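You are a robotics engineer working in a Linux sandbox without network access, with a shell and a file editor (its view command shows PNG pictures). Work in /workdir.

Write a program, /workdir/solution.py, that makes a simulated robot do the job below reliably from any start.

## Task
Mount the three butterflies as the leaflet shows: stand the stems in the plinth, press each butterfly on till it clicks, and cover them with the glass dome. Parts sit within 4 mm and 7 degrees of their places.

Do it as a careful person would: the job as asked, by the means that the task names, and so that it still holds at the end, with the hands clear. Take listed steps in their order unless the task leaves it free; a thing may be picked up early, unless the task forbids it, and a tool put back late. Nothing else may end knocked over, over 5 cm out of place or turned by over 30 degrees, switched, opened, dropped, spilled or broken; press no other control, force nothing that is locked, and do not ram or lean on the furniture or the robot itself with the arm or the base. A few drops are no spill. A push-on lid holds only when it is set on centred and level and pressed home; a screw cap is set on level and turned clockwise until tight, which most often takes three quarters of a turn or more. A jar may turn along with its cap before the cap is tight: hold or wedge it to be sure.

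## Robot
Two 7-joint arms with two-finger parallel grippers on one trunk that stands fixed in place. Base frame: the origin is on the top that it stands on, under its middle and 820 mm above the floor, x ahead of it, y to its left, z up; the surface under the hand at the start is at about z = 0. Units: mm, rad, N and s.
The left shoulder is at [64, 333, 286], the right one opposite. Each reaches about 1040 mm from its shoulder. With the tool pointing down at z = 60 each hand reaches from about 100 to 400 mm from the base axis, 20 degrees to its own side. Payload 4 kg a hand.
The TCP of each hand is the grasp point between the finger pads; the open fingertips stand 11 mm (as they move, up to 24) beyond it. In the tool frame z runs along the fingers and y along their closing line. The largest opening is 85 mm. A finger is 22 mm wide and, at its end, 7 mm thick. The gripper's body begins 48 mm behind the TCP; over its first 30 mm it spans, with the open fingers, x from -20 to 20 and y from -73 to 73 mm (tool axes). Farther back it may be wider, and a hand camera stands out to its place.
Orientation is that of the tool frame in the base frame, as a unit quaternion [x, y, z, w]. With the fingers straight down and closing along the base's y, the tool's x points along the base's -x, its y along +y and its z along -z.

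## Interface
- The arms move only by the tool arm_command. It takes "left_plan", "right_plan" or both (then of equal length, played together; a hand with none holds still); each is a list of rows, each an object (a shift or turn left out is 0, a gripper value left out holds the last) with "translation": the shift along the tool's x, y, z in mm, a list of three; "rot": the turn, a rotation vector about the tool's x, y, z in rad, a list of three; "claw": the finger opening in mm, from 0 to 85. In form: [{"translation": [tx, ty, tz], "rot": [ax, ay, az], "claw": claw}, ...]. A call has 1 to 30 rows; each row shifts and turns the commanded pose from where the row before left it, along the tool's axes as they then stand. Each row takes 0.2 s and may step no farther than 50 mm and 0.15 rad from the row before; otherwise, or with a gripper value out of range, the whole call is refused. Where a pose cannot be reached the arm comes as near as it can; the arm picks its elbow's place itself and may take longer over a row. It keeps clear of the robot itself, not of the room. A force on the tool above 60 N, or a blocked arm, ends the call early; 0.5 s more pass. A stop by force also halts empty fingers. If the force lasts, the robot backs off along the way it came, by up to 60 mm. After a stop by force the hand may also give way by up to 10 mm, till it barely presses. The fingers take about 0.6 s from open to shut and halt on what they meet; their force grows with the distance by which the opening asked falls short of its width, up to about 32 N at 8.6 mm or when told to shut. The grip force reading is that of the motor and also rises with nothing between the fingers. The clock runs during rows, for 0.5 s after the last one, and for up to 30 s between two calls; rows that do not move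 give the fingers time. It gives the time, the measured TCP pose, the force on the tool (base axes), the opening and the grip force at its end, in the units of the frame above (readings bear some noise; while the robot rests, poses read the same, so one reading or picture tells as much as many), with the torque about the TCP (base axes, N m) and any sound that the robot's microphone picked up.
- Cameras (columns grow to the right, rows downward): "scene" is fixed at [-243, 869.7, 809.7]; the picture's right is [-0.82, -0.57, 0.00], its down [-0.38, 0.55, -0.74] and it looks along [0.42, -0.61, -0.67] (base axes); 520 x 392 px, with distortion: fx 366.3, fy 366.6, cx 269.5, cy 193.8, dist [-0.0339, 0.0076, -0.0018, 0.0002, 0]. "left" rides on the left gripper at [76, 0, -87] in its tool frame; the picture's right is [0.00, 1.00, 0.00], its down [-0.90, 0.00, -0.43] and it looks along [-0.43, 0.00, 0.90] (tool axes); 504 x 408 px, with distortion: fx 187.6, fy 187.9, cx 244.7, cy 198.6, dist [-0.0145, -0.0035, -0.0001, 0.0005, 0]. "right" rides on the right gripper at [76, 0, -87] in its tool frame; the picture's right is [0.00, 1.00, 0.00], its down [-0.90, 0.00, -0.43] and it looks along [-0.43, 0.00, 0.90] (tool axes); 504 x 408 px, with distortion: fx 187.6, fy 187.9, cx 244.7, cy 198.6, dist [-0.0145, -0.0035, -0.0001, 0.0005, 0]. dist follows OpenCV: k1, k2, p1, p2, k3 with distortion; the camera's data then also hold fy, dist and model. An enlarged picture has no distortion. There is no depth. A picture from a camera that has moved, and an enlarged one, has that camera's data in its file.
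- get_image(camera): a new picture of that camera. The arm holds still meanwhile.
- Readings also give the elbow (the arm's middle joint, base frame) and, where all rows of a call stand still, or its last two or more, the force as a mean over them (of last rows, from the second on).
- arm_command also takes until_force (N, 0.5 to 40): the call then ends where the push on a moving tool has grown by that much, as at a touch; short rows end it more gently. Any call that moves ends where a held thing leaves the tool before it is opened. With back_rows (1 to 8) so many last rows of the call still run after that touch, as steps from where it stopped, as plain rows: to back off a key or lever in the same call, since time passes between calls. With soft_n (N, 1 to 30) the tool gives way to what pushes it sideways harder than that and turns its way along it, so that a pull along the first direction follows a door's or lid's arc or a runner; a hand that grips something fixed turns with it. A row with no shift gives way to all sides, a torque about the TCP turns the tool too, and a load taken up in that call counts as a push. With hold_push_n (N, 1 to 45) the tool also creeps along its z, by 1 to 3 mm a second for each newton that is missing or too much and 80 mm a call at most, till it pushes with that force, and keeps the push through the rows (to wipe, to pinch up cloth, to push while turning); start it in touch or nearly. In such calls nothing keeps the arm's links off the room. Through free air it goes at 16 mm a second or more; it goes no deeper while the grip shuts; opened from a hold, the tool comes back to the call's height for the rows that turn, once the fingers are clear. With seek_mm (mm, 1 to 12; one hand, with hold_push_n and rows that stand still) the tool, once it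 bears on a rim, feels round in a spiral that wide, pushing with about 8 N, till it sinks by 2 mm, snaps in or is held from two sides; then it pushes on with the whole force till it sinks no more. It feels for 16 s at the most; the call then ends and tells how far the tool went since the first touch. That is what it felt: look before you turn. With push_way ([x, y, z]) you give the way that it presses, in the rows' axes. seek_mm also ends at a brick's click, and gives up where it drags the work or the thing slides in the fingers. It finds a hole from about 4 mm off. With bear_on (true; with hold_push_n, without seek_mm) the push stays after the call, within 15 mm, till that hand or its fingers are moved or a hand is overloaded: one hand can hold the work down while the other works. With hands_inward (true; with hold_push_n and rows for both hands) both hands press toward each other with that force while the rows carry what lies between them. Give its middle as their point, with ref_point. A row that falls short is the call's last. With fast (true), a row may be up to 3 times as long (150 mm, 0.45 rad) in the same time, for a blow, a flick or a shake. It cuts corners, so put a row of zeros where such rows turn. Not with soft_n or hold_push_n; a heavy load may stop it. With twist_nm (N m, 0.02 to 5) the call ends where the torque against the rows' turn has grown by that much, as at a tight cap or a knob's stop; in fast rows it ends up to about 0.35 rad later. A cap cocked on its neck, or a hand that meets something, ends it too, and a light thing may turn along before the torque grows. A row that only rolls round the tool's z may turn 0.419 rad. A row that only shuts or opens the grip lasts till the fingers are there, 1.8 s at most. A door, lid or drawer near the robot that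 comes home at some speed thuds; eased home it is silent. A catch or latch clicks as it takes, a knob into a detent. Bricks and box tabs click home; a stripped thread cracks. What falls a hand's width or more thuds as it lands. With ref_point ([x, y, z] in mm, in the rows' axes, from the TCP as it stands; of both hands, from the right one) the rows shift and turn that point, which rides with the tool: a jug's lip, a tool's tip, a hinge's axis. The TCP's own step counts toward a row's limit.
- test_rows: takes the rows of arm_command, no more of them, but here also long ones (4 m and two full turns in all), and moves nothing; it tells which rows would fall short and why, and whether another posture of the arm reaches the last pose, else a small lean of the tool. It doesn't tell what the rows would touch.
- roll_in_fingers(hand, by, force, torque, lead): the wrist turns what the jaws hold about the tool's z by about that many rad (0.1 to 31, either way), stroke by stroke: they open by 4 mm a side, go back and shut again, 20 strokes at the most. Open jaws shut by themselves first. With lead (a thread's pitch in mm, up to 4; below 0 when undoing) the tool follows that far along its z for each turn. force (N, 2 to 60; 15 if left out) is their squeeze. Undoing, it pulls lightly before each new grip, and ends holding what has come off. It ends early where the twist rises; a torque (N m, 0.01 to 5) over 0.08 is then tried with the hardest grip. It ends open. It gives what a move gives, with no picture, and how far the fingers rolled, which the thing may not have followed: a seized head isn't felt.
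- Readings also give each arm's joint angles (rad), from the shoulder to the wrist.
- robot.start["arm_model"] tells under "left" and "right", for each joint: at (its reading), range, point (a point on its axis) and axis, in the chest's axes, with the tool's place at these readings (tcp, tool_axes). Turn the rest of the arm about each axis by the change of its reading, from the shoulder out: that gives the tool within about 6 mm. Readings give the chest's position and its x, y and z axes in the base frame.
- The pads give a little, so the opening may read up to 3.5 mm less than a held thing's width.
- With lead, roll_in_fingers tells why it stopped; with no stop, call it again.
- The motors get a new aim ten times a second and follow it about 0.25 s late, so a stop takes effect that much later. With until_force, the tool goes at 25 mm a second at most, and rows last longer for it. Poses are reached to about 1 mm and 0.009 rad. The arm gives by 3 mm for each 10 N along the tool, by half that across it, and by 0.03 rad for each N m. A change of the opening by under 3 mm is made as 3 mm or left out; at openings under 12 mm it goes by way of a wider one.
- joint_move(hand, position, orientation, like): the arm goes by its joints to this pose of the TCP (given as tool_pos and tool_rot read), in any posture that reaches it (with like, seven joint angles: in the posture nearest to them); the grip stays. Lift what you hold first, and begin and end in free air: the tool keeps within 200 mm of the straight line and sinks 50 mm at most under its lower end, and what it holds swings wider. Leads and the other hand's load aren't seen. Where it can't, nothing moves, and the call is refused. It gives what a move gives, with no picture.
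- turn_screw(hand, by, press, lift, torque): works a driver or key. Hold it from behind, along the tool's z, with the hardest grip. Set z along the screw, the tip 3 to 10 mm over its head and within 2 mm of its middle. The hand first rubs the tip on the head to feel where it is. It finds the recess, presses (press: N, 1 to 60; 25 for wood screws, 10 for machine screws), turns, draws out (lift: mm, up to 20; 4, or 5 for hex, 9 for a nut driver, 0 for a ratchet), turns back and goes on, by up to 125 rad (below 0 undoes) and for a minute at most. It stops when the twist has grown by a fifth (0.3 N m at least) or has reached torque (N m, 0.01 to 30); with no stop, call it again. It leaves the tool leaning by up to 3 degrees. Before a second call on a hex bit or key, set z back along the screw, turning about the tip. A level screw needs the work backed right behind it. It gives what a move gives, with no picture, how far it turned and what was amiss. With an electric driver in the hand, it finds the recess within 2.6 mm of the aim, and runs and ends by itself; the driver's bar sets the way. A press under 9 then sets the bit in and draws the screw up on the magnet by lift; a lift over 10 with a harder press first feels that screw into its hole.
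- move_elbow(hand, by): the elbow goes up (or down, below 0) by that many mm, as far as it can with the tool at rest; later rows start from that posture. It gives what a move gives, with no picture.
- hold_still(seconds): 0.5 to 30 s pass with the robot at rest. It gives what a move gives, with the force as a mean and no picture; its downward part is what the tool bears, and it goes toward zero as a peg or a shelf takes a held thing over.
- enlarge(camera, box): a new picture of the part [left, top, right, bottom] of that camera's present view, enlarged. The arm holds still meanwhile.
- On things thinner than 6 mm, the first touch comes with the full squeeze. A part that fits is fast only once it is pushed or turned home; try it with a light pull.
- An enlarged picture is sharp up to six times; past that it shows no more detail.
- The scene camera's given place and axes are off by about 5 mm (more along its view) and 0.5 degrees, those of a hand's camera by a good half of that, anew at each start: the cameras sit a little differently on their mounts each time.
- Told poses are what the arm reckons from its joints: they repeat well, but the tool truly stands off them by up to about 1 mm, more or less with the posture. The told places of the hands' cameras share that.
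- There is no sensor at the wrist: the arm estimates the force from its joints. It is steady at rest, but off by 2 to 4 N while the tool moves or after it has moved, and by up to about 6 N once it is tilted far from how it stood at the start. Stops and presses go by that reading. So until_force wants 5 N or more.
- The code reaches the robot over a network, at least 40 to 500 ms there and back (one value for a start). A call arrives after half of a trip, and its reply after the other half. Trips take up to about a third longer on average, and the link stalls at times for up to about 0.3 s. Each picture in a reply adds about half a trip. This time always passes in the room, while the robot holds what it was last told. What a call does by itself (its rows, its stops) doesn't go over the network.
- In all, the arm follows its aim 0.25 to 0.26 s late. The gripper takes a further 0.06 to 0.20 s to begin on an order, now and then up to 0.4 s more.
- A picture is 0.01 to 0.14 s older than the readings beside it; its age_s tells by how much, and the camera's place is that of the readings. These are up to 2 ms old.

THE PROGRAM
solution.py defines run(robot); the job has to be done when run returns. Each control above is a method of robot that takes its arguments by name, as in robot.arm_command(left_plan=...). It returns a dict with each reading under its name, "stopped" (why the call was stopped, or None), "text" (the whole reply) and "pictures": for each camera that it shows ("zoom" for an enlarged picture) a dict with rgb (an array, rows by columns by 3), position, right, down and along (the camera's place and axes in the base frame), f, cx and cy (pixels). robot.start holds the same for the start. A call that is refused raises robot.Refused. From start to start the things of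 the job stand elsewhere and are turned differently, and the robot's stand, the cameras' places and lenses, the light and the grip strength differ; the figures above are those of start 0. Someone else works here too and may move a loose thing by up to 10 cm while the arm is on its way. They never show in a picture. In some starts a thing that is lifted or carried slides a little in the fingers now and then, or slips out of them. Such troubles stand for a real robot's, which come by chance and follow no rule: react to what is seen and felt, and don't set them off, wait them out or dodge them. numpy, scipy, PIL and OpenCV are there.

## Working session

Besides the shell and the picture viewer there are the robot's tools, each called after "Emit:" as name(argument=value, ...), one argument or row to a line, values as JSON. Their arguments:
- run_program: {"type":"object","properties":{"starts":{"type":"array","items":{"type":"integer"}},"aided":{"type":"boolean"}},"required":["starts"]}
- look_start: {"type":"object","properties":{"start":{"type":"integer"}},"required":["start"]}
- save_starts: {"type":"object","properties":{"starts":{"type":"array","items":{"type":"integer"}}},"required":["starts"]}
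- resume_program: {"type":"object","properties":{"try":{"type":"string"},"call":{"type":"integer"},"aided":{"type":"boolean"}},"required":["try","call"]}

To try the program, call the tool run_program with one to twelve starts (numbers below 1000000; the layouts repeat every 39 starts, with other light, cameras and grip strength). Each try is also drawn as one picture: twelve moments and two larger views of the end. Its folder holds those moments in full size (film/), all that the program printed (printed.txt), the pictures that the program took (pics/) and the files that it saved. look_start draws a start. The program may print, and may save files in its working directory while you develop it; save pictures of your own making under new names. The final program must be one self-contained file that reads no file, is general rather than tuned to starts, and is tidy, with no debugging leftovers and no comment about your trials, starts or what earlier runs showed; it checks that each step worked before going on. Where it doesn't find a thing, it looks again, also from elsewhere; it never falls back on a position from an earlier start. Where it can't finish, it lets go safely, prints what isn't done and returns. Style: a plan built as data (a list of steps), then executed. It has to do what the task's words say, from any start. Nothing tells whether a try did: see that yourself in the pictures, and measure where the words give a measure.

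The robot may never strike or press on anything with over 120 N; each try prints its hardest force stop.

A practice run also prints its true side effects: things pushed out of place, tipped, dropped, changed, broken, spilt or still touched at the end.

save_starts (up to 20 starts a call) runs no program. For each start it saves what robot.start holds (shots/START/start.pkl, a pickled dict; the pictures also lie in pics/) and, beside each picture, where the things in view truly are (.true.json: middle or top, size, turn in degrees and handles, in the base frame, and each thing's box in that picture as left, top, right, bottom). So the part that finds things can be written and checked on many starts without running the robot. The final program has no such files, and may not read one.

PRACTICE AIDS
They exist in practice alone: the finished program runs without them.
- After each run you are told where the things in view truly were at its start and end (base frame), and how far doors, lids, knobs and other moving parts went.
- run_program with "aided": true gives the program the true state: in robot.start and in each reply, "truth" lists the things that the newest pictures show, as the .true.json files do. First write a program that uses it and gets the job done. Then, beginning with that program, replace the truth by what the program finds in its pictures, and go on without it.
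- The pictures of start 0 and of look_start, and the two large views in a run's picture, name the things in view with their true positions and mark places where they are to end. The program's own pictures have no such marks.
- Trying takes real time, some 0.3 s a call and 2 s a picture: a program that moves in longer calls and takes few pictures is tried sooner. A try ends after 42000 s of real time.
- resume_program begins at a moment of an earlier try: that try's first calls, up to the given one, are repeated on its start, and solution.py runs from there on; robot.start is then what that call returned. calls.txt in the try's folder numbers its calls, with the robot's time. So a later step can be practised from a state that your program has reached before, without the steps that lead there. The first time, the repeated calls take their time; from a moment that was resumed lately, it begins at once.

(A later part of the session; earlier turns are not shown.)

```bash
cd /workdir && cat src/70_handling.py
```

```text
# ------------------------------------------------------------------------------------ handling

PLAY = 10.0    # how much wider than a part the fingers open round it, where there is room


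@dataclass
class Grips:
    """Ways to hold a part: the tool's poses in its frame, the drawback of each, and the fingers' gaps."""
    poses: np.ndarray
    costs: np.ndarray
    width: float
    opening: float


def top_grips(name):
    """From above, with the tool leaning across its closing line; a butterfly is held by its faces."""
    leans = np.arange(-40, 41, 10)
    if name in STEMS:
        floor, width = max(34, STEMS[name] - 22), 6.0
    elif name in BUTTERFLIES:
        floor, width = 16, 4.8
    else:
        floor, width, leans = 161, 24.0, np.arange(-20, 21, 10)
    poses = [shift(0, 0, floor + 6 * np.tan(np.radians(abs(lean)))) @ hanging(90, lean)
             @ shift(0, 0, -fingertip(width)) for lean in leans]
    return Grips(np.array(poses), (leans / 20) ** 2, width, width + PLAY)


def grips_across(width, rolls, ways):
    """Grips across the axis.  A way gives the height on the axis, the tool's pitch toward the part's top,
    the spot on the fingertips' edge that goes there, how far that spot passes the axis, and a cost."""
    poses, costs = [], []
    for (height, pitch, spot, depth, cost), roll, flip in product(ways, rolls, (0, 180)):
        poses.append(shift(0, 0, height) @ turn("z", roll) @ shift(depth, 0, 0) @ turn("y", 90 + pitch)
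                     @ shift(spot, 0, -fingertip(width)) @ turn("z", flip))
        costs.append(cost + np.hypot(roll, pitch) / 15)
    return Grips(np.array(poses), np.array(costs), width, width + 6.5)


def side_grips(name):
    """For a part that lies: across a stem's collar, a butterfly's socket, or the tips of its wings.

    A square grip leaves the top free for the other hand; one with a finger's corner only serves to move it.
    """
    middle, spot, rolls = (26.5, 8, [0]) if name in STEMS else (6, 5.5, range(-24, 25, 8))
    square = [(middle, pitch, spot, 3, 0) for pitch in range(-25, 6, 5)]
    corner = [(middle - 2 * (pitch < 0), pitch, 9 * np.sign(pitch), 3, 10) for pitch in (-40, -32, -25, 10, 20, 30, 40)]
    families = [grips_across(12.6, rolls, square + corner)]
    if name in BUTTERFLIES:
        ways = [(41, pitch, spot, depth, 18 - 2 * depth) for pitch in range(-40, 41, 5) for depth in (2, 3, 4.5)
                for spot in {8 * np.sign(pitch), 0}]
        families.append(grips_across(44.0, (-8, -4, 0, 4, 8), ways))
    return families


def present_grip(hand):
    return Grips(inv(hand.load.pose)[None], np.zeros(1), hand.gap, hand.gap + PLAY)


def reach(bench, hand, place, grips, lift, *without):
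    """For each grip, the best tool pose that has the part at that place, and its merit (-inf for none)."""
    yaws = np.array([turn("z", yaw) for yaw in np.arange(0, 360, place.shape.symmetry)])
    poses = (place.pose @ yaws @ grips.poses[:, None]).reshape(-1, 4, 4)
    solids = gripper(grips.opening)
    obstacles = bench.obstacles(hand, place.name, bench.other(hand).side, *without)
    merits, free = np.full(len(poses), -np.inf), poses[:, 2, 2] < -0.6
    for test, most, weight in ((poses, 8, 1.0), (backed(poses, 20), AMPLE, 0.3), (backed(poses), AMPLE, 0.1),
                               (shift(lift * UP) @ poses, AMPLE, 0.1)):
        free &= hand.ease(test) > 0
        room = np.zeros(len(poses))
        if free.any():
            room[free] = np.minimum(hand.room(test[free], solids, obstacles), most)
        free &= room > 0.8
        merits = np.where(free, np.maximum(merits, 0) + weight * room, -np.inf)
    merits += 6 * np.minimum(hand.ease(poses), 0.5) + 0.5 * poses[:, :3, 0] @ hand.pose[:3, 0]
    merits = merits.reshape(len(grips.poses), -1) - grips.costs[:, None]
    return merits.max(1), poses.reshape(*merits.shape, 4, 4)[np.arange(len(merits)), merits.argmax(1)]


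def take(bench, hand, body, pose, grips):
    """Go near the tool pose, look where the part now is, and shut the fingers on it."""
    grip = inv(body.pose) @ pose
    hand.grip(grips.opening)
    bench.travel(hand, backed(pose))
    views = close_ups(bench, body)
    views[bench.hands.index(hand)].doubt = 0.3
    spread, pivot = looseness(body, 1.3)
    if not bench.holder(body.name) and tilt(body.pose) < 30:
        spread[2] = 0.4
    result = fit(body, spread, views, bench.scenery(body.name), pivot)
    if result.quality < SURE - 0.05:
        raise Setback(f"the {body.name} is not where it was")
    pose = result.body.pose @ grip
    hand.move(backed(pose, 35), 10.0)
    if hand.move(pose, 4.0, until_force=10):
        if hand.off(pose) > 4:
            raise Setback(f"the fingers met something on their way to the {body.name}")
        hand.move(backed(hand.pose, 1.0))
    else:
        hand.home_in(pose, 1.2)
    hand.grip(0)
    if not -3.5 < hand.gap - grips.width < 3:
        hand.grip(grips.opening)
        raise Setback(f"the fingers did not get hold of the {body.name}")
    giver, hand.load = bench.holder(body.name), Body(body.name, inv(grip))
    if giver:
        let_go(bench, giver)


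def let_go(bench, hand):
    bench.things[hand.load.name], hand.load = hand.held, None
    hand.grip(min(hand.gap + PLAY + 0.5, OPEN))
    hand.move(backed(hand.pose), 10.0)


def hand_over(bench, giver, worths):
    """Pass a part that is held from the side to the other hand, if that can be done.

    worths rates the top grips of that hand.
    """
    taker, name = bench.other(giver), giver.load.name
    grips, side = top_grips(name), np.sign(giver.shoulder[1])
    poses = np.array([shift(x, y, 260) @ turn("z", bearing) @ turn("x", -side * lean) @ hanging(heading)
                      for x, y, bearing, lean, heading
                      in product((330, 400), (0, -100), (-30, 0, 30), (30, 45, 60), range(0, 360, 30))])
    poses = poses[giver.is_free(poses, giver.cargo(), bench.obstacles(giver, taker.side))]
    poses = poses[giver.ease(backed(poses)) > 0]
    choices = []
    for (grip, worth), yaw in product(zip(grips.poses, worths), np.arange(0, 360, max(SHAPES[name].symmetry, 45))):
        link = giver.load.pose @ turn("z", yaw) @ grip
        room = clearance(np.array([backed(link, back) for back in (0, 25, 50)]), gripper(grips.opening),
                         gripper(giver.gap) + gripper(giver.gap + PLAY)).min()
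        ease = np.min([giver.ease(poses), taker.ease(poses @ link), taker.ease(backed(poses @ link))], axis=0)
        apart = norm(giver.posture(poses)[0][:, None] - taker.posture(poses @ link)[0][:, :, None], axis=3).min((1, 2))
        fine = (room > 1) & (ease > 0.1) & (apart > 2 * ARM_RADIUS + AMPLE)
        choices += [(worth + 2 * min(room, 5) + 10 * spare, pose, link) for pose, spare in zip(poses[fine], ease[fine])]
    bench.stand_by(taker)
    for _, pose, link in sorted(choices, key=lambda choice: -choice[0])[:50]:
        obstacles = bench.obstacles(taker, name, giver.side)
        if taker.is_free((pose @ link)[None], gripper(OPEN), obstacles)[0] and bench.route(giver, pose):
            bench.travel(giver, pose)
            take(bench, taker, giver.held, giver.pose @ link, grips)
            return True
    return False


def free_places(bench, name):
    """Where the part could be put down, the roomiest spots near the plinth first; upright, then lying."""
    others = [bench.body(other).at(0) for other in bench.things if other not in (name, "board")]
    spots = sorted((bench.board @ shift(x, y, 3 + BOARD_TOP * (abs(x) < 80 and abs(y) < 185))
                    for x, y in product(range(-140, 71, 35), range(-175, 316, 35))),
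                   key=lambda spot: norm(spot[:3, 3] - bench.things["plinth"].at(0)) / 5
                   - min(150, *(norm(spot[:3, 3] - other) for other in others)))
    lying = [shift(0, 0, 7) @ turn("z", heading) @ turn("y", 95) @ shift(0, 0, -15) for heading in range(0, 360, 45)]
    places = np.array([spot @ stance for stances in ([np.eye(4)], lying * (name != "dome"))
                       for spot, stance in product(spots, stances)])
    room = clearance(shift(15 * UP) @ places, SHAPES[name].solids, bench.fixtures() + bench.scenery(name))
    return [Body(name, place) for place in places[room > 14]]


def put_down(bench, hand, is_handy=lambda place: True):
    """Put the load down on a free place, one that is handy if there is any."""
    bench.stand_by(bench.other(hand))
    tries = ((place, *reach(bench, hand, place, present_grip(hand), 30)) for place in free_places(bench, hand.load.name))
    options = list(islice(((place, pose) for place, (merit,), (pose,) in tries if merit > -np.inf), 40))
    for test, (place, pose) in product((is_handy, lambda place: True), options):
        if test(place) and bench.route(hand, shift(25 * UP) @ pose):
            bench.travel(hand, shift(25 * UP) @ pose)
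            hand.move(shift(-9 * UP) @ pose, 2.0, until_force=7)
            return let_go(bench, hand)
    raise Setback(f"there is no place to put the {hand.load.name} down")
```

```bash
cd /workdir && cat src/80_plan.py
```

```text
# ---------------------------------------------------------------------------------------- plan

@dataclass(frozen=True)
class Step:
    """One part is to be set on its base."""
    part: str
    base: str
    spot: tuple      # where the part's foot belongs, in the plinth's frame
    depth: float     # how far it slides into or over its base
    hovers: tuple    # the heights over its seat at which it is measured and lined up
    clicks: bool = False

    def place(self, bench):
        """The part where it belongs."""
        return Body(self.part, bench.things["plinth"].pose @ shift(self.spot))

    def seat(self, bench):
        """Like its place, but on a stem it follows the stem's lean."""
        pose = self.place(bench).pose
        if self.base in STEMS:
            stem = bench.body(self.base)
            pose = shift(stem.at(STEMS[self.base] - self.depth)) @ spin(swing(UP, stem.pose[:3, 2])) @ shift(
                -pose[:3, 3]) @ pose
        return Body(self.part, pose)

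    def is_seated(self, bench):
        if bench.holder(self.part) or not {self.part, self.base, "plinth"} <= set(bench.things):
            return False
        miss = inv(self.seat(bench).pose) @ bench.things[self.part].pose
        return norm(miss[:3, 3]) < 3.5 and tilt(miss) < 6

    def is_done(self, bench):
        if not self.clicks or not self.is_seated(bench):
            return self.is_seated(bench)
        body = bench.things[self.part]
        place = nearest_like(self.place(bench), body)
        angle = np.degrees(norm(rotvec(inv(place.pose) @ body.pose)))
        return self.part in bench.clicked and norm(place.at(22) - body.at(22)) < 2.8 and angle < 5


def stand(stem, hole):
    return Step(stem, "plinth", (*HOLES[hole], FELT_TOP - HOLE_DEPTH), HOLE_DEPTH, (HOLE_DEPTH + 13,))


def press_on(butterfly, stem, hole):
    height = FELT_TOP - HOLE_DEPTH + STEMS[stem] - SOCKET_DEPTH
    return Step(butterfly, stem, (*HOLES[hole], height), SOCKET_DEPTH, (SOCKET_DEPTH + 13,), clicks=True)


PLAN = [
    stand("long stem", "back"),
    stand("medium stem", "front left"),
    stand("short stem", "front right"),
    press_on("yellow butterfly", "short stem", "front right"),
    press_on("orange butterfly", "medium stem", "front left"),
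    press_on("blue butterfly", "long stem", "back"),
    Step("dome", "plinth", (0, 0, DOME_LEDGE), FELT_TOP - DOME_LEDGE, (148, 24)),
]
STEP_OF = {step.part: step for step in PLAN}


# ------------------------------------------------------------------------------------ mounting

HANDY = 8.0    # the merit from which on a way to pick a part up is a good one


def nearest_like(place, body):
    """The place, turned about its axis as far toward the body as leaves its look unchanged."""
    (cosine, sine), step = (inv(place.pose) @ body.pose)[:2, 0], body.shape.symmetry
    return Body(place.name, place.pose @ turn("z", step * round(np.degrees(np.arctan2(sine, cosine)) / step)))


def tool_for(hand, place, height=0.0):
    """The tool pose that has the load that high over the place."""
    return nearest_like(place, hand.held).pose @ shift(height * UP) @ inv(hand.load.pose)


def worths(bench, hand, step, *without):
    """How well the hand could mount the part in each of its top grips: 0 at best, -25 for not at all."""
    merits, _ = reach(bench, hand, step.place(bench), top_grips(step.part), step.hovers[0], *without)
    return np.maximum(merits / 2 - 10, -25)


def best_pick(bench, step, body, *without):
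    """The merit, hand, tool pose and kind of grip of the best way to pick the part up for mounting."""
    is_lying, choices = tilt(body.pose) > 45 and body.name != "dome", []
    for hand in bench.hands:
        worth = worths(bench, bench.other(hand) if is_lying else hand, step, *without)
        for grips in side_grips(body.name) if is_lying else [top_grips(body.name)]:
            merits, poses = reach(bench, hand, body, grips, step.hovers[0], *without)
            merits += max(worth.max(), -5) if is_lying else worth
            choices.append((merits.max(), hand, poses[merits.argmax()], grips))
    return max(choices, key=lambda choice: choice[0])


def pick(bench, step):
    """Take hold of the step's part; the dome is put aside first if it is in the way."""
    body = bench.things[step.part]
    merit, hand, pose, grips = best_pick(bench, step, body)
    if merit < HANDY and body.name != "dome" and best_pick(bench, step, body, "dome")[0] > merit + 4:
        put_aside(bench, pick_up(bench, STEP_OF["dome"]))
        merit, hand, pose, grips = best_pick(bench, step, body)
    if merit == -np.inf:
        raise Setback(f"neither hand can get at the {body.name}")
    bench.stand_by(bench.other(hand))
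    take(bench, hand, body, pose, grips)
    return hand


def pick_up(bench, step):
    hand = pick(bench, step)
    hand.move(shift(step.hovers[0] * UP) @ hand.pose, 6.0)
    return hand


def put_aside(bench, hand):
    put_down(bench, hand, lambda place: best_pick(bench, STEP_OF[place.name], place)[0] > HANDY)


def fetch(bench, step):
    """Bring the part over its place, changing hands or grip till it is held in a way that fits there."""
    for _ in range(6):
        hand = bench.holder(step.part) or pick_up(bench, step)
        (merit,), (pose,) = reach(bench, hand, step.place(bench), present_grip(hand), step.hovers[0])
        if merit > -np.inf:
            bench.stand_by(bench.other(hand))
            hover = (step.seat(bench).pose @ shift(step.hovers[0] * UP) @ inv(step.place(bench).pose)) @ pose
            bench.travel(hand, hover)
            return hand
        is_held_from_the_side = hand.load.pose[2, 2] > -0.7
        if not (is_held_from_the_side and hand_over(bench, hand, worths(bench, bench.other(hand), step))):
            put_aside(bench, hand)
    raise Setback(f"no grip on the {step.part} fits its place")


def display(bench, step):
    """Points all over the plinth, what stands on it, and the step's part."""
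    names = ["plinth", step.part] + [earlier.part for earlier in PLAN[:PLAN.index(step)]]
    return np.vstack([bench.body(name).bounds(5) for name in names])


def register(bench, views):
    """Find the plinth in the views, and shift the views till they agree on where it is."""
    result = refit(bench, bench.things["plinth"], views)
    if result.quality < SURE:
        raise Setback("the plinth is not where it was")
    bench.things["plinth"] = result.body
    for view, slip in zip(views, result.slips):
        view.eye, view.doubt = view.eye @ twist(slip), 0.1


def find_stem(bench, name, views):
    """Measure how a stem leans in its hole."""
    place = STEP_OF[name].place(bench)
    return fit(place, [0.4, 0.4, 0.7, 2.5, 2.5, 0], views, bench.scenery(name), place.pose @ shift(0, 0, 10))


def gauge(bench, hand, step):
    """Measure the held part and its base, in its hand's camera and from two sides with the other's."""
    watcher, held, seat = bench.other(hand), hand.held, step.seat(bench)
    size = held.shape.solids[0].half[0]
    mating = [cylinder(size, 0, 14).moved(held.pose), cylinder(size, step.depth - 8, step.depth + 1).moved(seat.pose)]
    points, views = np.vstack([solid.skin(max(size, 7)) for solid in mating]), []
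    down, back = seat.at(0) - held.at(0), -STAND_OFF * hand.pose[:3, 2]
    for _ in range(2):
        bench.watch(watcher, points, (step.part, step.base, "plinth"), [view.eye[:3, 3] for view in views],
                    (down / 2, down, down + back))
        views.append(bench.view(watcher, display(bench, step)))
    views.append(bench.view(hand, display(bench, step)))
    register(bench, views)
    if step.base in STEMS:
        result = find_stem(bench, step.base, views)
        if result.quality < SURE:
            raise Setback(f"the {step.base} is not in its hole")
        bench.things[step.base] = result.body
    for scale in (1, 3):
        pivot = hand.pose @ shift(0, 0, fingertip(hand.gap) - 8)
        result = fit(hand.held, [2 * scale, 1, 2 * scale, 1.5, 3 * scale, 2], views, bench.scenery(step.part), pivot)
        if result.quality > SURE:
            hand.load = Body(step.part, inv(hand.pose) @ result.body.pose)
            return
    raise Setback(f"the {step.part} is not seen in the fingers")


def slide_home(bench, hand, step):
    """Lower the part along its seat's axis; tells whether it went in."""
    seat = step.seat(bench)
    hand.home_in(tool_for(hand, seat, step.depth + 3))
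    for force in (7, 11):
        hand.move(tool_for(hand, seat, -4), 2.0, until_force=force)
        height = (inv(seat.pose) @ hand.held.pose)[2, 3]
        if height < 2.5:
            return True
    return False


def insert(bench, hand, step):
    for height in step.hovers + 3 * step.hovers[-1:]:
        for _ in range(3):
            hand.home_in(tool_for(hand, step.seat(bench), height), 1.5)
            gauge(bench, hand, step)
            if hand.off(tool_for(hand, step.seat(bench), height)) < 5:
                break
        if height != step.hovers[-1]:
            hand.home_in(tool_for(hand, step.seat(bench), height), 1.0)
        elif slide_home(bench, hand, step):
            return
        else:
            hand.move(shift(step.depth * UP) @ hand.pose, 5.0)
    raise Setback(f"the {step.part} does not slide into place")


def straighten(bench, hand, step):
    """Bring a held butterfly upright over its stem's hole, at the height that it has."""
    goal = tool_for(hand, step.place(bench))
    goal[2, 3] += hand.held.at(0)[2] - step.place(bench).at(0)[2]
    hand.home_in(goal, 0.8)


def press(hand, has_clicked):
    """Push down ever harder till the click, along the way the arm gives so that it does not drift."""
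    way = hand.pose[:3, :3].T @ -UP * (1, 1, 2)
    start, idle, pushes = hand.pose, hand.reading("wrist_force")[2], 0
    while not has_clicked() and hand.reading("wrist_force")[2] - idle < 48 and pushes < 22:
        hand.command([{"translation": way.tolist()}])
        pushes += 1
    sunk = (inv(start) @ hand.pose)[:3, 3] @ way / (way @ way)
    hand.command(2 * [{"translation": (way * min(sunk - pushes, 0) / 2).tolist()}])


def inspect(bench, step):
    """Look at all that is mounted up to this step."""
    views = [bench.view(hand, display(bench, step)) for hand in bench.hands]
    register(bench, views)
    for name in (earlier.part for earlier in PLAN[:PLAN.index(step) + 1]):
        result = find_stem(bench, name, views) if name in STEMS else refit(bench, bench.things[name], views, 1.3)
        if result.quality > SURE:
            bench.things[name] = result.body
        elif name == step.part or result.seen.sum() > 0.8 and result.quality < ROUGH:
            raise Setback(f"the {name} is not seen in its place")
    if not step.is_done(bench):
        raise Setback(f"the {step.part} does not sit right")


def mount(bench, step):
    for hand in bench.hands:
        if hand.load and hand.load.name != step.part:
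            put_aside(bench, hand)
    is_on_stem = step.clicks and step.is_seated(bench)
    hand, heard = pick(bench, step) if is_on_stem else fetch(bench, step), len(bench.link.sounds)

    def has_clicked():
        if any(word in sound for sound in bench.link.sounds[heard:] for word in ("snap", "click")):
            bench.clicked.add(step.part)
        return step.part in bench.clicked

    if not is_on_stem:
        insert(bench, hand, step)
    try:
        if is_on_stem:
            gauge(bench, hand, step)
        if step.clicks:
            straighten(bench, hand, step)
            press(hand, has_clicked)
            straighten(bench, hand, step)
    finally:
        let_go(bench, hand)
    inspect(bench, step)
    bench.stand_by(bench.other(hand))


# ------------------------------------------------------------------------------------- running

PATIENCE = 12    # setbacks before the job is given up


def back_away(bench):
    """After a setback: forget a load that has gone, and draw both hands out of the work."""
    for hand in bench.hands:
        if hand.load and hand.gap < 1.5:
            hand.load = None
        lift = STEP_OF[hand.load.name].hovers[0] if hand.load else 0
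        with suppress(Setback):
            if hand.room(hand.pose[None], hand.cargo(), bench.obstacles(hand))[0] < AMPLE:
                hand.move(shift(lift * UP) @ hand.pose if hand.load else backed(hand.pose), 10.0)


def run(robot):
    bench, setbacks, blind_surveys, is_fresh = Bench(robot), 0, 0, False
    while setbacks < PATIENCE and not all(step.is_done(bench) for step in PLAN) or not is_fresh and setbacks < PATIENCE:
        try:
            if is_fresh:
                mount(bench, next(step for step in PLAN if not step.is_done(bench)))
            else:
                blind_surveys += 1
                survey(bench, blind_surveys - 1)
                blind_surveys, is_fresh = 0, True
        except Setback as setback:
            print("Setback:", setback)
            setbacks, is_fresh = setbacks + 1, False
            back_away(bench)
    for hand in bench.hands:
        with suppress(Setback):
            if hand.load:
                put_down(bench, hand)
    with suppress(Setback):
        bench.stand_by(*bench.hands)
    undone = [step.part for step in PLAN if not step.is_done(bench)]
    print("Not mounted: " + ", ".join(undone) if undone else "The butterflies are mounted and covered.")
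```

```bash
cd /workdir && cat dev_log.py sh.sh build.sh lg.py mock.py t12.py; ls runs
```

```text
# ---- dev logging
import pickle, time, builtins
LOG=[]; DEV={'pad':25,'n':0,'t0':time.process_time()}
def _sol(S): return [(s.frame,s.half,s.is_round,s.is_clear) for s in S]
def desc(b):
    return f"{b.name} {np.round(b.pose[:3,3],1)} tilt {tilt(b.pose):.1f} yaw {np.degrees(np.arctan2(-b.pose[0,1],b.pose[1,1])):.1f}"
np.set_printoptions(precision=2,suppress=True,linewidth=200)
_call=Link.call
def call(self,control,**k):
    r=_call(self,control,**k); DEV['calls']=DEV.get('calls',0)+1; DEV['link']=self
    if control=='enlarge': r['pictures']['zoom']['id']=DEV['n']; DEV['n']+=1
    if control=='arm_command':
        h='left' if 'left_plan' in k else 'right'
        print(f"  #{DEV['calls']} {h[0]} rows {len(k[h+'_plan'])} {({a:b for a,b in k.items() if 'plan' not in a and a!='push_way'}) or ''} {r[h+'_tool_pos']} F{r[h+'_wrist_force']} gap {r[h+'_finger_gap']} q7 {r.get(h+'_joint angles',[0])[-1]}",(r.get('stopped') or '')[:160],r.get('heard') or '')
    return r
Link.call=call
_vi=View.__init__
def vi(self,picture,*a,**k): _vi(self,picture,*a,**k); self.id=picture.get('id')
View.__init__=vi
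_fit=fit
def fit(body,spread,views,scenery=(),pivot=None,mount_spread=None):
    import sys
    eyes=[v.eye for v in views]
    F=_fit(body,spread,views,scenery,pivot,mount_spread)
    fr=sys._getframe(1); tags=[]
    while fr and len(tags)<3:
        if not fr.f_code.co_name.startswith('<') and fr.f_code.co_name!='refit': tags.append(fr.f_code.co_name)
        fr=fr.f_back
    tr=[t for t in DEV['link'].readings.get('truth') or [] if all(w in t['name'] for w in body.name.split()) and 'size' in t]
    e=''
    if tr: e=f" err {np.round(F.body.at(F.body.shape.length/2)-tr[0]['centre'],1)} tilt {tr[0]['tilt']}"
    if F.quality>.3 or tags[0]!='find': print(f"F{len(LOG)} {tags[0]} {desc(F.body)} q {F.quality:.2f} sh {F.shares} seen {F.seen} pics {[v.id for v in views]} moved {norm(F.body.at(22)-body.at(22)):.1f}{e}")
    LOG.append(dict(tag=tags,name=body.name,pose0=body.pose,spread=spread,pivot=pivot,mount=mount_spread,scenery=_sol(scenery),views=[(v.id,e,v.doubt,_sol(v.blockers)) for v,e in zip(views,eyes)],pose=F.body.pose,shares=F.shares,seen=F.seen,slips=F.slips,quality=F.quality,truth=tr[0] if tr else None,call=DEV['calls']))
    return F
_run=run
def run(robot):
    try: _run(robot)
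    finally:
        pickle.dump(LOG,open('log.pkl','wb'))
        print('cpu',round(time.process_time()-DEV['t0']),'pics',DEV['n'])
        print(('.'*150+'\n')*DEV.get('pad',0),end='')
#!/bin/sh
# sh.sh run from to : the log without travel calls
grep -v '^\.\.\.' runs/$1*/printed.txt | sed -n "${2:-1},${3:-9999}p" | sed 's/stopped in row \([0-9]*\) ([a-z]* hand): the force on the tool changed by as much as was asked.*/TOUCH \1/; s/ butterfly//; s/ q7 [-0-9.]*//; s/  */ /g; s/{.until_force.: \([0-9]*\)}/uf\1/' | cut -c1-200
#!/bin/sh
# build.sh [dev]
cd /workdir
if [ "$1" = dev ]; then cat src/[1-8]*.py dev_log.py > solution.py; else cat src/[1-8]*.py > solution.py; fi
python3 -m py_compile solution.py && wc -l solution.py
from dv import *
import os
class Log:
    def __init__(s,d):
        s.d=d if os.path.isdir(d) else glob.glob(f'/workdir/runs/{d}*')[0]
        s.L=pickle.load(open(s.d+'/log.pkl','rb')); s.files=sorted(glob.glob(s.d+'/pics/*zoom*.png'))
    def sol(s,S): return [Solid(*x) for x in S]
    def view(s,spec,raw=False):
        i,eye,doubt,bl=spec; v=vload(s.files[i],doubt); v.blockers=s.sol(bl); v.id=i
        v.raw=v.eye
        if not raw: v.eye=eye
        return v
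    def views(s,k,raw=False): return [s.view(x,raw) for x in s.L[k]['views']]
    def body(s,k,key='pose'): return Body(s.L[k]['name'],s.L[k][key])
    def ims(s,k,sc=2,crop=True,key='pose',extra=()):
        e=s.L[k]
        return [draw(v,[s.body(k,key)]+[s.body(j) for j in extra],sl,sc,s.sol(e['scenery']),crop) for v,sl in zip(s.views(k),e['slips'])]
if __name__=='__main__':
    g=Log(sys.argv[1]); sc=float(sys.argv[2]); ims=[]
    for k in sys.argv[3:]:
        ims+=g.ims(int(k.rstrip('f')),sc,not k.endswith('f'))
    sheet(ims)
"""kinematic mock: planning only"""
import sys,json,pickle,glob,time,traceback
G={}
exec(compile(''.join(open(f).read() for f in sorted(glob.glob('/workdir/src/[1-8]*.py'))),'/workdir/solution.py','exec'),G)
globals().update({k:v for k,v in G.items() if not k.startswith('__')})
np.set_printoptions(precision=1,suppress=True,linewidth=200)
def truth(s,rng):
    T={}
    for c in ['scene','left','right']:
        for t in json.load(open(f'/workdir/shots/{s}/pics/000_{c}.true.json'))['things']: T[t['name']]=t
    out={}
    for n in SHAPES:
        t=[t for k,t in T.items() if all(w in k for w in n.split()) and 'foot_top_z' in t and n not in('board','plinth')]
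        if not t: continue
        t=t[0]; c=np.array(t['centre'],float); L=SHAPES[n].length
        if t['tilt']>45: out[n]=Body(n,shift(c)@turn('z',t['yaw']+90+180)@turn('y',t['tilt'])@shift(0,0,-L/2))
        else: out[n]=Body(n,shift(c[0],c[1],t['foot_top_z'][0])@turn('z',t['yaw']+90))
        if t['tilt']>45:
            z=out[n].at(6)[2]; 
    p=out['long stem'].at(0)
    by=round((p[1]-47)/50)*50; bx=[x for x in (275,325) if min(abs(p[0]-x-h[0]) for h in RACK_HOLES)<2][0]
    out['board']=Body('board',shift(bx,by,0)); out['plinth']=Body('plinth',shift(bx,by-56,8))
    return out
class Robot:
    class Refused(Exception): pass
    def __init__(s,k):
        s.start=pickle.load(open(f'/workdir/shots/{k}/start.pkl','rb')); s.r=dict(s.start); s.rows=0; s.calls=0; s.worst=(99,); s.ease=9
    def arm_command(s,until_force=None,**k):
        s.calls+=1
        for h in s.bench.hands:
            P=h.pose; Ps=[P]
            for row in k.get(h.side+'_plan',[]):
                s.rows+=1
                t=np.array(row.get('translation',[0,0,0.])); r=np.array(row.get('rot',[0,0,0.]))
                assert norm(t)<=50 and norm(r)<=.15
                P=P@shift(t)@spin(r); Ps.append(P)
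                if 'claw' in row: s.r[h.side+'_finger_gap']=row['claw'] or (h.gap-PLAY if min(abs(h.gap-w) for w in (16,14.8,34))<.01 else h.gap-6.5)
            s.r[h.side+'_tool_pos']=P[:3,3]; s.r[h.side+'_tool_rot']=Rotation.from_matrix(P[:3,:3]).as_quat()
            if len(Ps)>1: s.r[h.side+'_elbow']=h.posture(P[None])[0][0,0]; s.ease=min(s.ease,h.ease(np.array(Ps)).min())
        return dict(s.r,stopped=None)
def trial(k,T=None,verbose=False):
    rng=np.random.default_rng(k); T=T or truth(k%1000,rng); R=Robot(k%1000%40); notes=[]
    def survey(bench,count):
        R.bench=bench
        for n,b in T.items(): bench.things.setdefault(n,b)
        bench.stand_by(*bench.hands,posts=LOOKOUTS[count%3])
    G['survey']=survey
    class V:
        def __init__(s,h): s.eye=h.pose@h.mount
    Bench.view=lambda s,h,p=None:V(h)
    G['fit']=lambda body,spread,views,*a:Fit(body,np.ones(len(views)),np.ones(len(views)),np.zeros((len(views),6)))
    def slide(bench,hand,step): hand.move(tool_for(hand,step.seat(bench)),5.); return True
    G['slide_home']=slide
    G['press']=lambda hand,c:(hand.link.sounds.append('snap'),c())
    def wrap(n,f):
        def g(*a,**kw):
            if n=='take': notes.append(f"{a[1].side[0]}:{a[2].name.split()[0]}({tilt(a[3]@turn('x',180)):.0f}{'w' if a[4].width>40 else ''})")
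            elif n=='let_go': pass
            else: notes.append(n)
            return f(*a,**kw)
        G[n]=g
    for n in ('take','hand_over','put_down'): wrap(n,globals()[n])
    G['print']=lambda *a:notes.append('['+' '.join(map(str,a))+']')
    G['PATIENCE']=2
    t=time.process_time()
    try: G['run'](R)
    except Exception: traceback.print_exc()
    print(k,T['board'].at(0)[:2],' '.join(notes).replace('[The butterflies are mounted and covered.]','OK'),f'calls {R.calls} rows {R.rows} ease {R.ease:.2f} cpu {time.process_time()-t:.0f}',flush=True)
if __name__=='__main__':
    for k in sys.argv[1:]: trial(int(k))
from mock import *
_r=Bench.route
def route(s,hand,goal):
    L=_r(s,hand,goal)
    if L is None and sys._getframe(1).f_code.co_name=='travel':
        print('NO ROUTE',hand.side,sys._getframe(2).f_code.co_name,sys._getframe(3).f_code.co_name); o=s.other(hand)
        print(hand.pose[:3].T.ravel(),'\n',goal[:3].T.ravel(),'\n other',o.pose[:3].T.ravel())
        ob=s.obstacles(hand); ends=np.array([hand.pose,goal]); print(hand.room(ends,hand.cargo(),ob),hand.ease(ends))
    return L
Bench.route=route
for k in sys.argv[1:]: trial(int(k))
002_start1
004_start0
005_start1
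005_start10
005_start22
005_start24
005_start33
005_start7
006_start0
007_start3
008_start26
009_start26
010_start26
011_start26
012_start14
013_start3
014_start3
015_start0
015_start14
016_start3
017_start0
017_start14
```

```bash
cd /workdir && ./sh.sh 017_start14 255 330 | grep -v '^ #' 
```

```text
F119 inspect orange [ 265.3 -288.4 79. ] tilt 0.7 yaw 1.7 q 0.64 sh [0.77 0.48] seen [1. 0.87] pics [78, 79] moved 0.6 err [ 0.3 -0.2 0. ] tilt 0
F120 inspect blue [ 296.7 -305.5 109.1] tilt 0.2 yaw -179.6 q 0.70 sh [0.75 0.65] seen [1. 1.] pics [78, 79] moved 0.8 err [0.8 0.4 0.1] tilt 0
F121 take dome [ 240.7 -106.4 6.9] tilt 0.6 yaw 0.0 q 0.63 sh [0.66 0.61] seen [0.86 0.93] pics [80, 81] moved 2.2 err [ 0.8 1.1 -1.6] tilt 0
F122 register plinth [ 275.4 -305.7 7.8] tilt 0.0 yaw 5.3 q 0.78 sh [0.78 0.8 0.76] seen [0.77 0.74 0.62] pics [82, 83, 84] moved 0.3 err [ 0.4 0.3 -0.2] tilt 0
F123 gauge dome [ 274.5 -305.1 172.5] tilt 0.4 yaw 0.5 q 0.68 sh [0.81 0.76 0.54] seen [0.57 0.57 0.91] pics [82, 83, 84] moved 1.4 err [-0.1 0.6 -0. ] tilt 0
F124 register plinth [ 275.4 -305.9 7.8] tilt 0.0 yaw 3.0 q 0.74 sh [0.75 0.75 0.7 ] seen [0.78 0.7 0.62] pics [85, 86, 87] moved 0.2 err [ 0.4 0.1 -0.2] tilt 0
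F125 gauge dome [ 276.5 -306.4 48.2] tilt 0.2 yaw 4.0 q 0.51 sh [0.49 0.51 0.53] seen [0.57 0.57 0.86] pics [85, 86, 87] moved 0.6 err [ 0.3 0.5 -0.3] tilt 0
F126 gauge dome [ 276.4 -306.5 48.1] tilt 0.1 yaw 3.7 q 0.51 sh [0.48 0.51 0.52] seen [0.58 0.58 0.87] pics [85, 86, 87] moved 0.7 err [ 0.2 0.5 -0.4] tilt 0
Setback: the dome is not seen in the fingers
F127 find board [ 275.1 -250.1 0.2] tilt 0.0 yaw 0.0 q 0.96 sh [0.97 0.96] seen [0.99 1. ] pics [90, 91] moved 0.4
F128 find plinth [ 275. -306.3 7.8] tilt 0.0 yaw 0.7 q 0.77 sh [0.88 0.65] seen [0.6 0.56] pics [92, 93] moved 0.6
F129 find blue [ 296.4 -305.8 108.7] tilt 0.5 yaw -179.4 q 0.67 sh [0.76 0.58] seen [1. 1.] pics [98, 99] moved 0.7 err [ 0.4 -0. -0.3] tilt 0
F130 find orange [ 264.9 -288.5 79.6] tilt 0.3 yaw 1.8 q 0.67 sh [0.72 0.63] seen [1. 1.] pics [100, 101] moved 0.8 err [-0.1 -0.6 0.6] tilt 0
F131 find yellow [ 264.5 -324.5 49.6] tilt 0.3 yaw 0.9 q 0.67 sh [0.85 0.56] seen [0.62 0.99] pics [102, 103] moved 0.8 err [ 0.6 -0.6 0.6] tilt 0
F132 find long stem [ 296.4 -305.6 14.8] tilt 0.2 yaw 1.8 q 0.78 sh [0.8 0.76] seen [0.7 0.71] pics [104, 105] moved 1.0 err [0.5 0.3 0.3] tilt 0
F133 find medium stem [ 264.8 -288.5 14.9] tilt 0.2 yaw 1.8 q 0.77 sh [0.81 0.69] seen [0.63 0.32] pics [106, 107] moved 0.8 err [-0.1 -0.4 0.4] tilt 0
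F134 find short stem [ 265. -325.1 14.4] tilt 0.9 yaw 1.7 q 0.46 sh [0.76 0.34] seen [0.23 0.53] pics [108, 109] moved 0.6 err [ 0.7 -0.9 -0.1] tilt 0
F141 find short stem [ 314. -372.5 10.1] tilt 3.7 yaw -0.1 q 0.31 sh [0.88 0. 0.2 0. ] seen [0.19 0. 1. 0. ] pics [94, 95, 96, 97] moved 1.7 err [ 50.7 -49.7 -4.4] tilt 0
F142 find short stem [ 270.4 -327.1 10. ] tilt 2.9 yaw 0.0 q 0.34 sh [0. 0. 0.34 0. ] seen [0. 0. 0.57 0. ] pics [94, 95, 96, 97] moved 2.2 err [ 5.8 -4.1 -4.6] tilt 0
F148 find short stem [ 301.1 -422.7 12.1] tilt 3.1 yaw -0.0 q 0.49 sh [0.11 0. 0.82 0. ] seen [0.87 0. 1. 0. ] pics [94, 95, 96, 97] moved 2.3 err [ 38.3 -98.8 -2.4] tilt 0
F149 find short stem [ 263.3 -422.4 12.7] tilt 3.3 yaw -0.0 q 0.48 sh [0.13 0. 0.82 0. ] seen [0.97 0. 1. 0. ] pics [94, 95, 96, 97] moved 2.8 err [ 0.5 -98.5 -1.8] tilt 0
F150 find short stem [ 221.4 -422.2 12.3] tilt 5.5 yaw -0.1 q 0.45 sh [0.1 0. 0.8 0. ] seen [0.97 0. 1. 0. ] pics [94, 95, 96, 97] moved 2.4 err [-40.5 -98.8 -2.3] tilt 0
F157 find short stem [ 301.2 -422.4 12.8] tilt 3.2 yaw -0.0 q 0.48 sh [0.1 0.81] seen [0.88 1. ] pics [110, 111] moved 0.7 err [ 38.4 -98.7 -1.7] tilt 0
F158 find short stem [ 261.2 -422.2 13. ] tilt 4.8 yaw -0.1 q 0.44 sh [0.09 0.77] seen [0.94 1. ] pics [112, 113] moved 1.5 err [ -1. -98.6 -1.6] tilt 0
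F159 find short stem [ 221.5 -422.1 12.9] tilt 5.0 yaw -0.0 q 0.43 sh [0.09 0.75] seen [0.97 1. ] pics [114, 115] moved 0.6 err [-40.6 -98.6 -1.7] tilt 0
F161 find short stem [ 330.2 -454.3 11.7] tilt 97.3 yaw 169.1 q 0.33 sh [0.35 0. 0.32 0. ] seen [0.58 0. 0.96 0. ] pics [94, 95, 96, 97] moved 8.2 err [ 44.3 -126. -28.2] tilt 0
F162 find short stem [ 378.1 -456.4 6.1] tilt 76.1 yaw 178.1 q 0.37 sh [0.48 0. 0.26 0. ] seen [0.99 0. 1. 0. ] pics [94, 95, 96, 97] moved 6.0 err [ 92.3 -131.7 -25.5] tilt 0
F163 find short stem [ 335. -295.7 10.1] tilt 92.0 yaw -92.3 q 0.55 sh [0.71 0.7 0.18 0. ] seen [0.18 0.18 0.15 0. ] pics [94, 95, 96, 97] moved 3.0 err [ 70.1 5.9 -27.7] tilt 0
F164 find short stem [ 284.7 -471.3 7.7] tilt 75.8 yaw -148.0 q 0.31 sh [0.41 0. 0.2 0. ] seen [1. 0. 1. 0.] pics [94, 95, 96, 97] moved 3.3 err [ 2.2 -158.8 -23.8] tilt 0
F165 find short stem [392.3 -42.5 11.7] tilt 88.0 yaw 91.7 q 0.33 sh [0. 0.34 0. 0.31] seen [0. 1. 0. 1.] pics [94, 95, 96, 97] moved 0.8 err [127.7 304. -24.6] tilt 0
F166 find short stem [182.5 -53.7 16.6] tilt 90.8 yaw 0.1 q 0.39 sh [0. 0.48 0. 0.3 ] seen [0. 1. 0. 1.] pics [94, 95, 96, 97] moved 4.3 err [-59. 270.3 -20.7] tilt 0
F167 find short stem [ 225. -193.9 12.1] tilt 90.5 yaw -0.4 q 0.69 sh [0.67 0.7 0. 0. ] seen [0.49 0.49 0. 0. ] pics [94, 95, 96, 97] moved 0.6 err [-16.5 129.9 -25.1] tilt 0
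F169 find short stem [320.2 -52.7 6.3] tilt 87.1 yaw -2.3 q 0.32 sh [0. 0.25 0. 0.4 ] seen [0. 0.68 0. 0.6 ] pics [94, 95, 96, 97] moved 4.7 err [ 78.6 270.4 -29.5] tilt 0
F170 find short stem [ 365.7 -409.4 5.2] tilt 63.0 yaw -86.6 q 0.35 sh [0.3 0. 0.39 0. ] seen [0.83 0. 0.86 0. ] pics [94, 95, 96, 97] moved 4.7 err [ 102.7 -105.4 -21.6] tilt 0
F173 find short stem [ 211.8 -290.8 6.1] tilt 78.0 yaw -80.0 q 0.68 sh [0.64 0.65 0.8 0. ] seen [0.29 0.2 0.13 0. ] pics [94, 95, 96, 97] moved 1.8 err [-48.3 11.5 -26.2] tilt 0
F174 find short stem [ 283.6 -212.4 12. ] tilt 89.9 yaw 0.2 q 0.42 sh [0. 0. 0.44 0.4 ] seen [0. 0. 0.43 0.43] pics [94, 95, 96, 97] moved 0.0 err [ 42.1 111.7 -25. ] tilt 0
F175 find short stem [416.3 8. 6.2] tilt 85.4 yaw 175.4 q 0.36 sh [0. 0.22 0. 0.5 ] seen [0. 1. 0. 1.] pics [94, 95, 96, 97] moved 4.8 err [130. 333.8 -29. ] tilt 0
F176 find short stem [366.6 -54.6 10.5] tilt 90.1 yaw -90.1 q 0.37 sh [0. 0.37 0. 0.37] seen [0. 0.85 0. 0.95] pics [94, 95, 96, 97] moved 2.2 err [102.6 246.9 -26.5] tilt 0
F177 find short stem [ 283.6 -212.3 11.8] tilt 89.9 yaw 0.2 q 0.41 sh [0. 0. 0.42 0.4 ] seen [0. 0. 0.41 0.41] pics [94, 95, 96, 97] moved 0.3 err [ 42.1 111.8 -25.1] tilt 0
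F178 find short stem [ 364.7 -103. 6.3] tilt 80.8 yaw -81.3 q 0.30 sh [0.26 0.31 0. 0.32] seen [0.7 0.96 0. 0.98] pics [94, 95, 96, 97] moved 2.4 err [104. 199. -27.1] tilt 0
F179 find short stem [ 365.5 -134.2 10.3] tilt 89.1 yaw -89.8 q 0.39 sh [0.47 0.41 0.24 0.41] seen [0.84 0.84 0.69 0.94] pics [94, 95, 96, 97] moved 3.0 err [101.6 167.3 -26.3] tilt 0
F180 find short stem [ 225.2 -193.9 12.1] tilt 90.6 yaw -0.3 q 0.59 sh [0.59 0. ] seen [0.49 0. ] pics [116, 117] moved 0.2 err [-16.3 130. -25.1] tilt 0
Setback: neither hand can get at the short stem
F181 find board [ 275.8 -250. 0.4] tilt 0.0 yaw 0.0 q 0.96 sh [0.96 0.96] seen [0.89 0.99] pics [120, 121] moved 0.7
F182 find plinth [ 275.1 -306.2 7.8] tilt 0.0 yaw -0.1 q 0.76 sh [0.8 0.71] seen [0.67 0.65] pics [122, 123] moved 0.2
```

```bash
cd /workdir && cat dv.py; python3 lg.py 017_start14 1.5 125
```

```text
import glob,json,pickle,time,sys
exec(''.join(open(f).read() for f in sorted(glob.glob('/workdir/src/[1-8]*.py'))))
def vload(f,doubt=0.5):
    p=json.load(open(f[:-4]+'.json')); p['rgb']=cv2.imread(f)[...,::-1]; return View(p,eye_of(p),[],doubt)
def draw(view,bodies,slip=None,sc=2,scenery=(),crop=False,solids=()):
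    v=copy(view)
    if slip is not None: v.eye=view.eye@twist(slip)
    im=cv2.resize(np.uint8(np.clip(view.rgb[...,::-1]*255,0,255)),None,fx=sc,fy=sc,interpolation=cv2.INTER_CUBIC)
    allp=[]
    for b in bodies:
        P,al,ac,w=outline(b,v.eye[:3,3]); sh=v.shows(P,scenery); uv=(v.pixels(P)+.5)*sc-.5
        for q,s in zip(uv,sh):
            if abs(q).max()<5000: cv2.circle(im,tuple(int(round(t*16)) for t in q),16,(255,0,255) if s else (255,255,0),-1,cv2.LINE_AA,4)
        allp.append(uv)
    for s in solids:
        if s.is_round:
            a=np.linspace(0,2*np.pi,25); L=[np.c_[s.half[0]*np.cos(a),s.half[0]*np.sin(a),0*a+z*s.half[2]] for z in (-1,1)]
        else:
            L=[np.array([[1,1,z],[1,-1,z],[-1,-1,z],[-1,1,z],[1,1,z]])*s.half for z in (-1,1)]+[np.array([[x,y,-1],[x,y,1]])*s.half for x in(-1,1) for y in (-1,1)]
        for l in L:
            P=carry(s.frame,l)
            if (((P-v.eye[:3,3])@v.eye[:3,2])>5).all(): cv2.polylines(im,[np.int32((v.pixels(P)+.5)*sc)],False,(0,255,0),1)
    if crop and allp:
        a=np.vstack(allp); lo=np.maximum(a.min(0)-25,0).astype(int); hi=(a.max(0)+25).astype(int); c=im[lo[1]:max(hi[1],0),lo[0]:max(hi[0],0)]
        if c.size: im=c
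    return im
def sheet(ims,W=1500,name='m.png'):
    rows=[];cur=[];w=0
    for i in ims:
        if w+i.shape[1]>W and cur: rows.append(cur);cur=[];w=0
        cur.append(i);w+=i.shape[1]+3
    rows.append(cur)
    R=[np.hstack([np.pad(i,((0,max(j.shape[0] for j in r)-i.shape[0]+3),(0,3),(0,0))) for i in r]) for r in rows]
    M=max(r.shape[1] for r in R)
    cv2.imwrite('/workdir/'+name,np.vstack([np.pad(r,((0,0),(0,M-r.shape[1]),(0,0))) for r in R]))
def desc(b): return f"{b.name} {np.round(b.pose[:3,3],2)} z{np.round(b.pose[:3,2],3)} tilt {tilt(b.pose):.1f} yaw {np.degrees(np.arctan2(-b.pose[0,1],b.pose[1,1])):.1f}"
np.set_printoptions(precision=2,suppress=True,linewidth=160)
def rectify(view,frame,ra,rb,s=14,grid=2,slip=None):
    """frame: y right, z up, plane x=0"""
    v=copy(view)
    if slip is not None: v.eye=view.eye@twist(slip)
    A=np.arange(ra[0],ra[1],1/s);Bv=np.arange(rb[1],rb[0],-1/s)
    P=frame[:3,3]+A[None,:,None]*frame[:3,1]+Bv[:,None,None]*frame[:3,2]
    im=np.uint8(np.clip(cv2.remap(v.rgb[...,::-1].copy(),np.float32(v.pixels(P)),None,cv2.INTER_CUBIC),0,1)**.8*255); ov=im.copy()
    for t in range(int(np.ceil(ra[0]/grid))*grid,ra[1],grid):
        x=int(round((t-ra[0])*s)); cv2.line(ov,(x,0),(x,im.shape[0]),(255,255,0),1)
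        for o in (im,ov): cv2.putText(o,str(t),(x+1,10),0,.33,(0,0,255))
    for t in range(int(np.ceil(rb[0]/grid))*grid,rb[1],grid):
        y=int(round((rb[1]-t)*s)); cv2.line(ov,(0,y),(im.shape[1],y),(255,255,0),1)
        for o in (im,ov): cv2.putText(o,str(t),(0,y-1),0,.33,(0,0,255))
    return cv2.addWeighted(im,.75,ov,.25,0)
```

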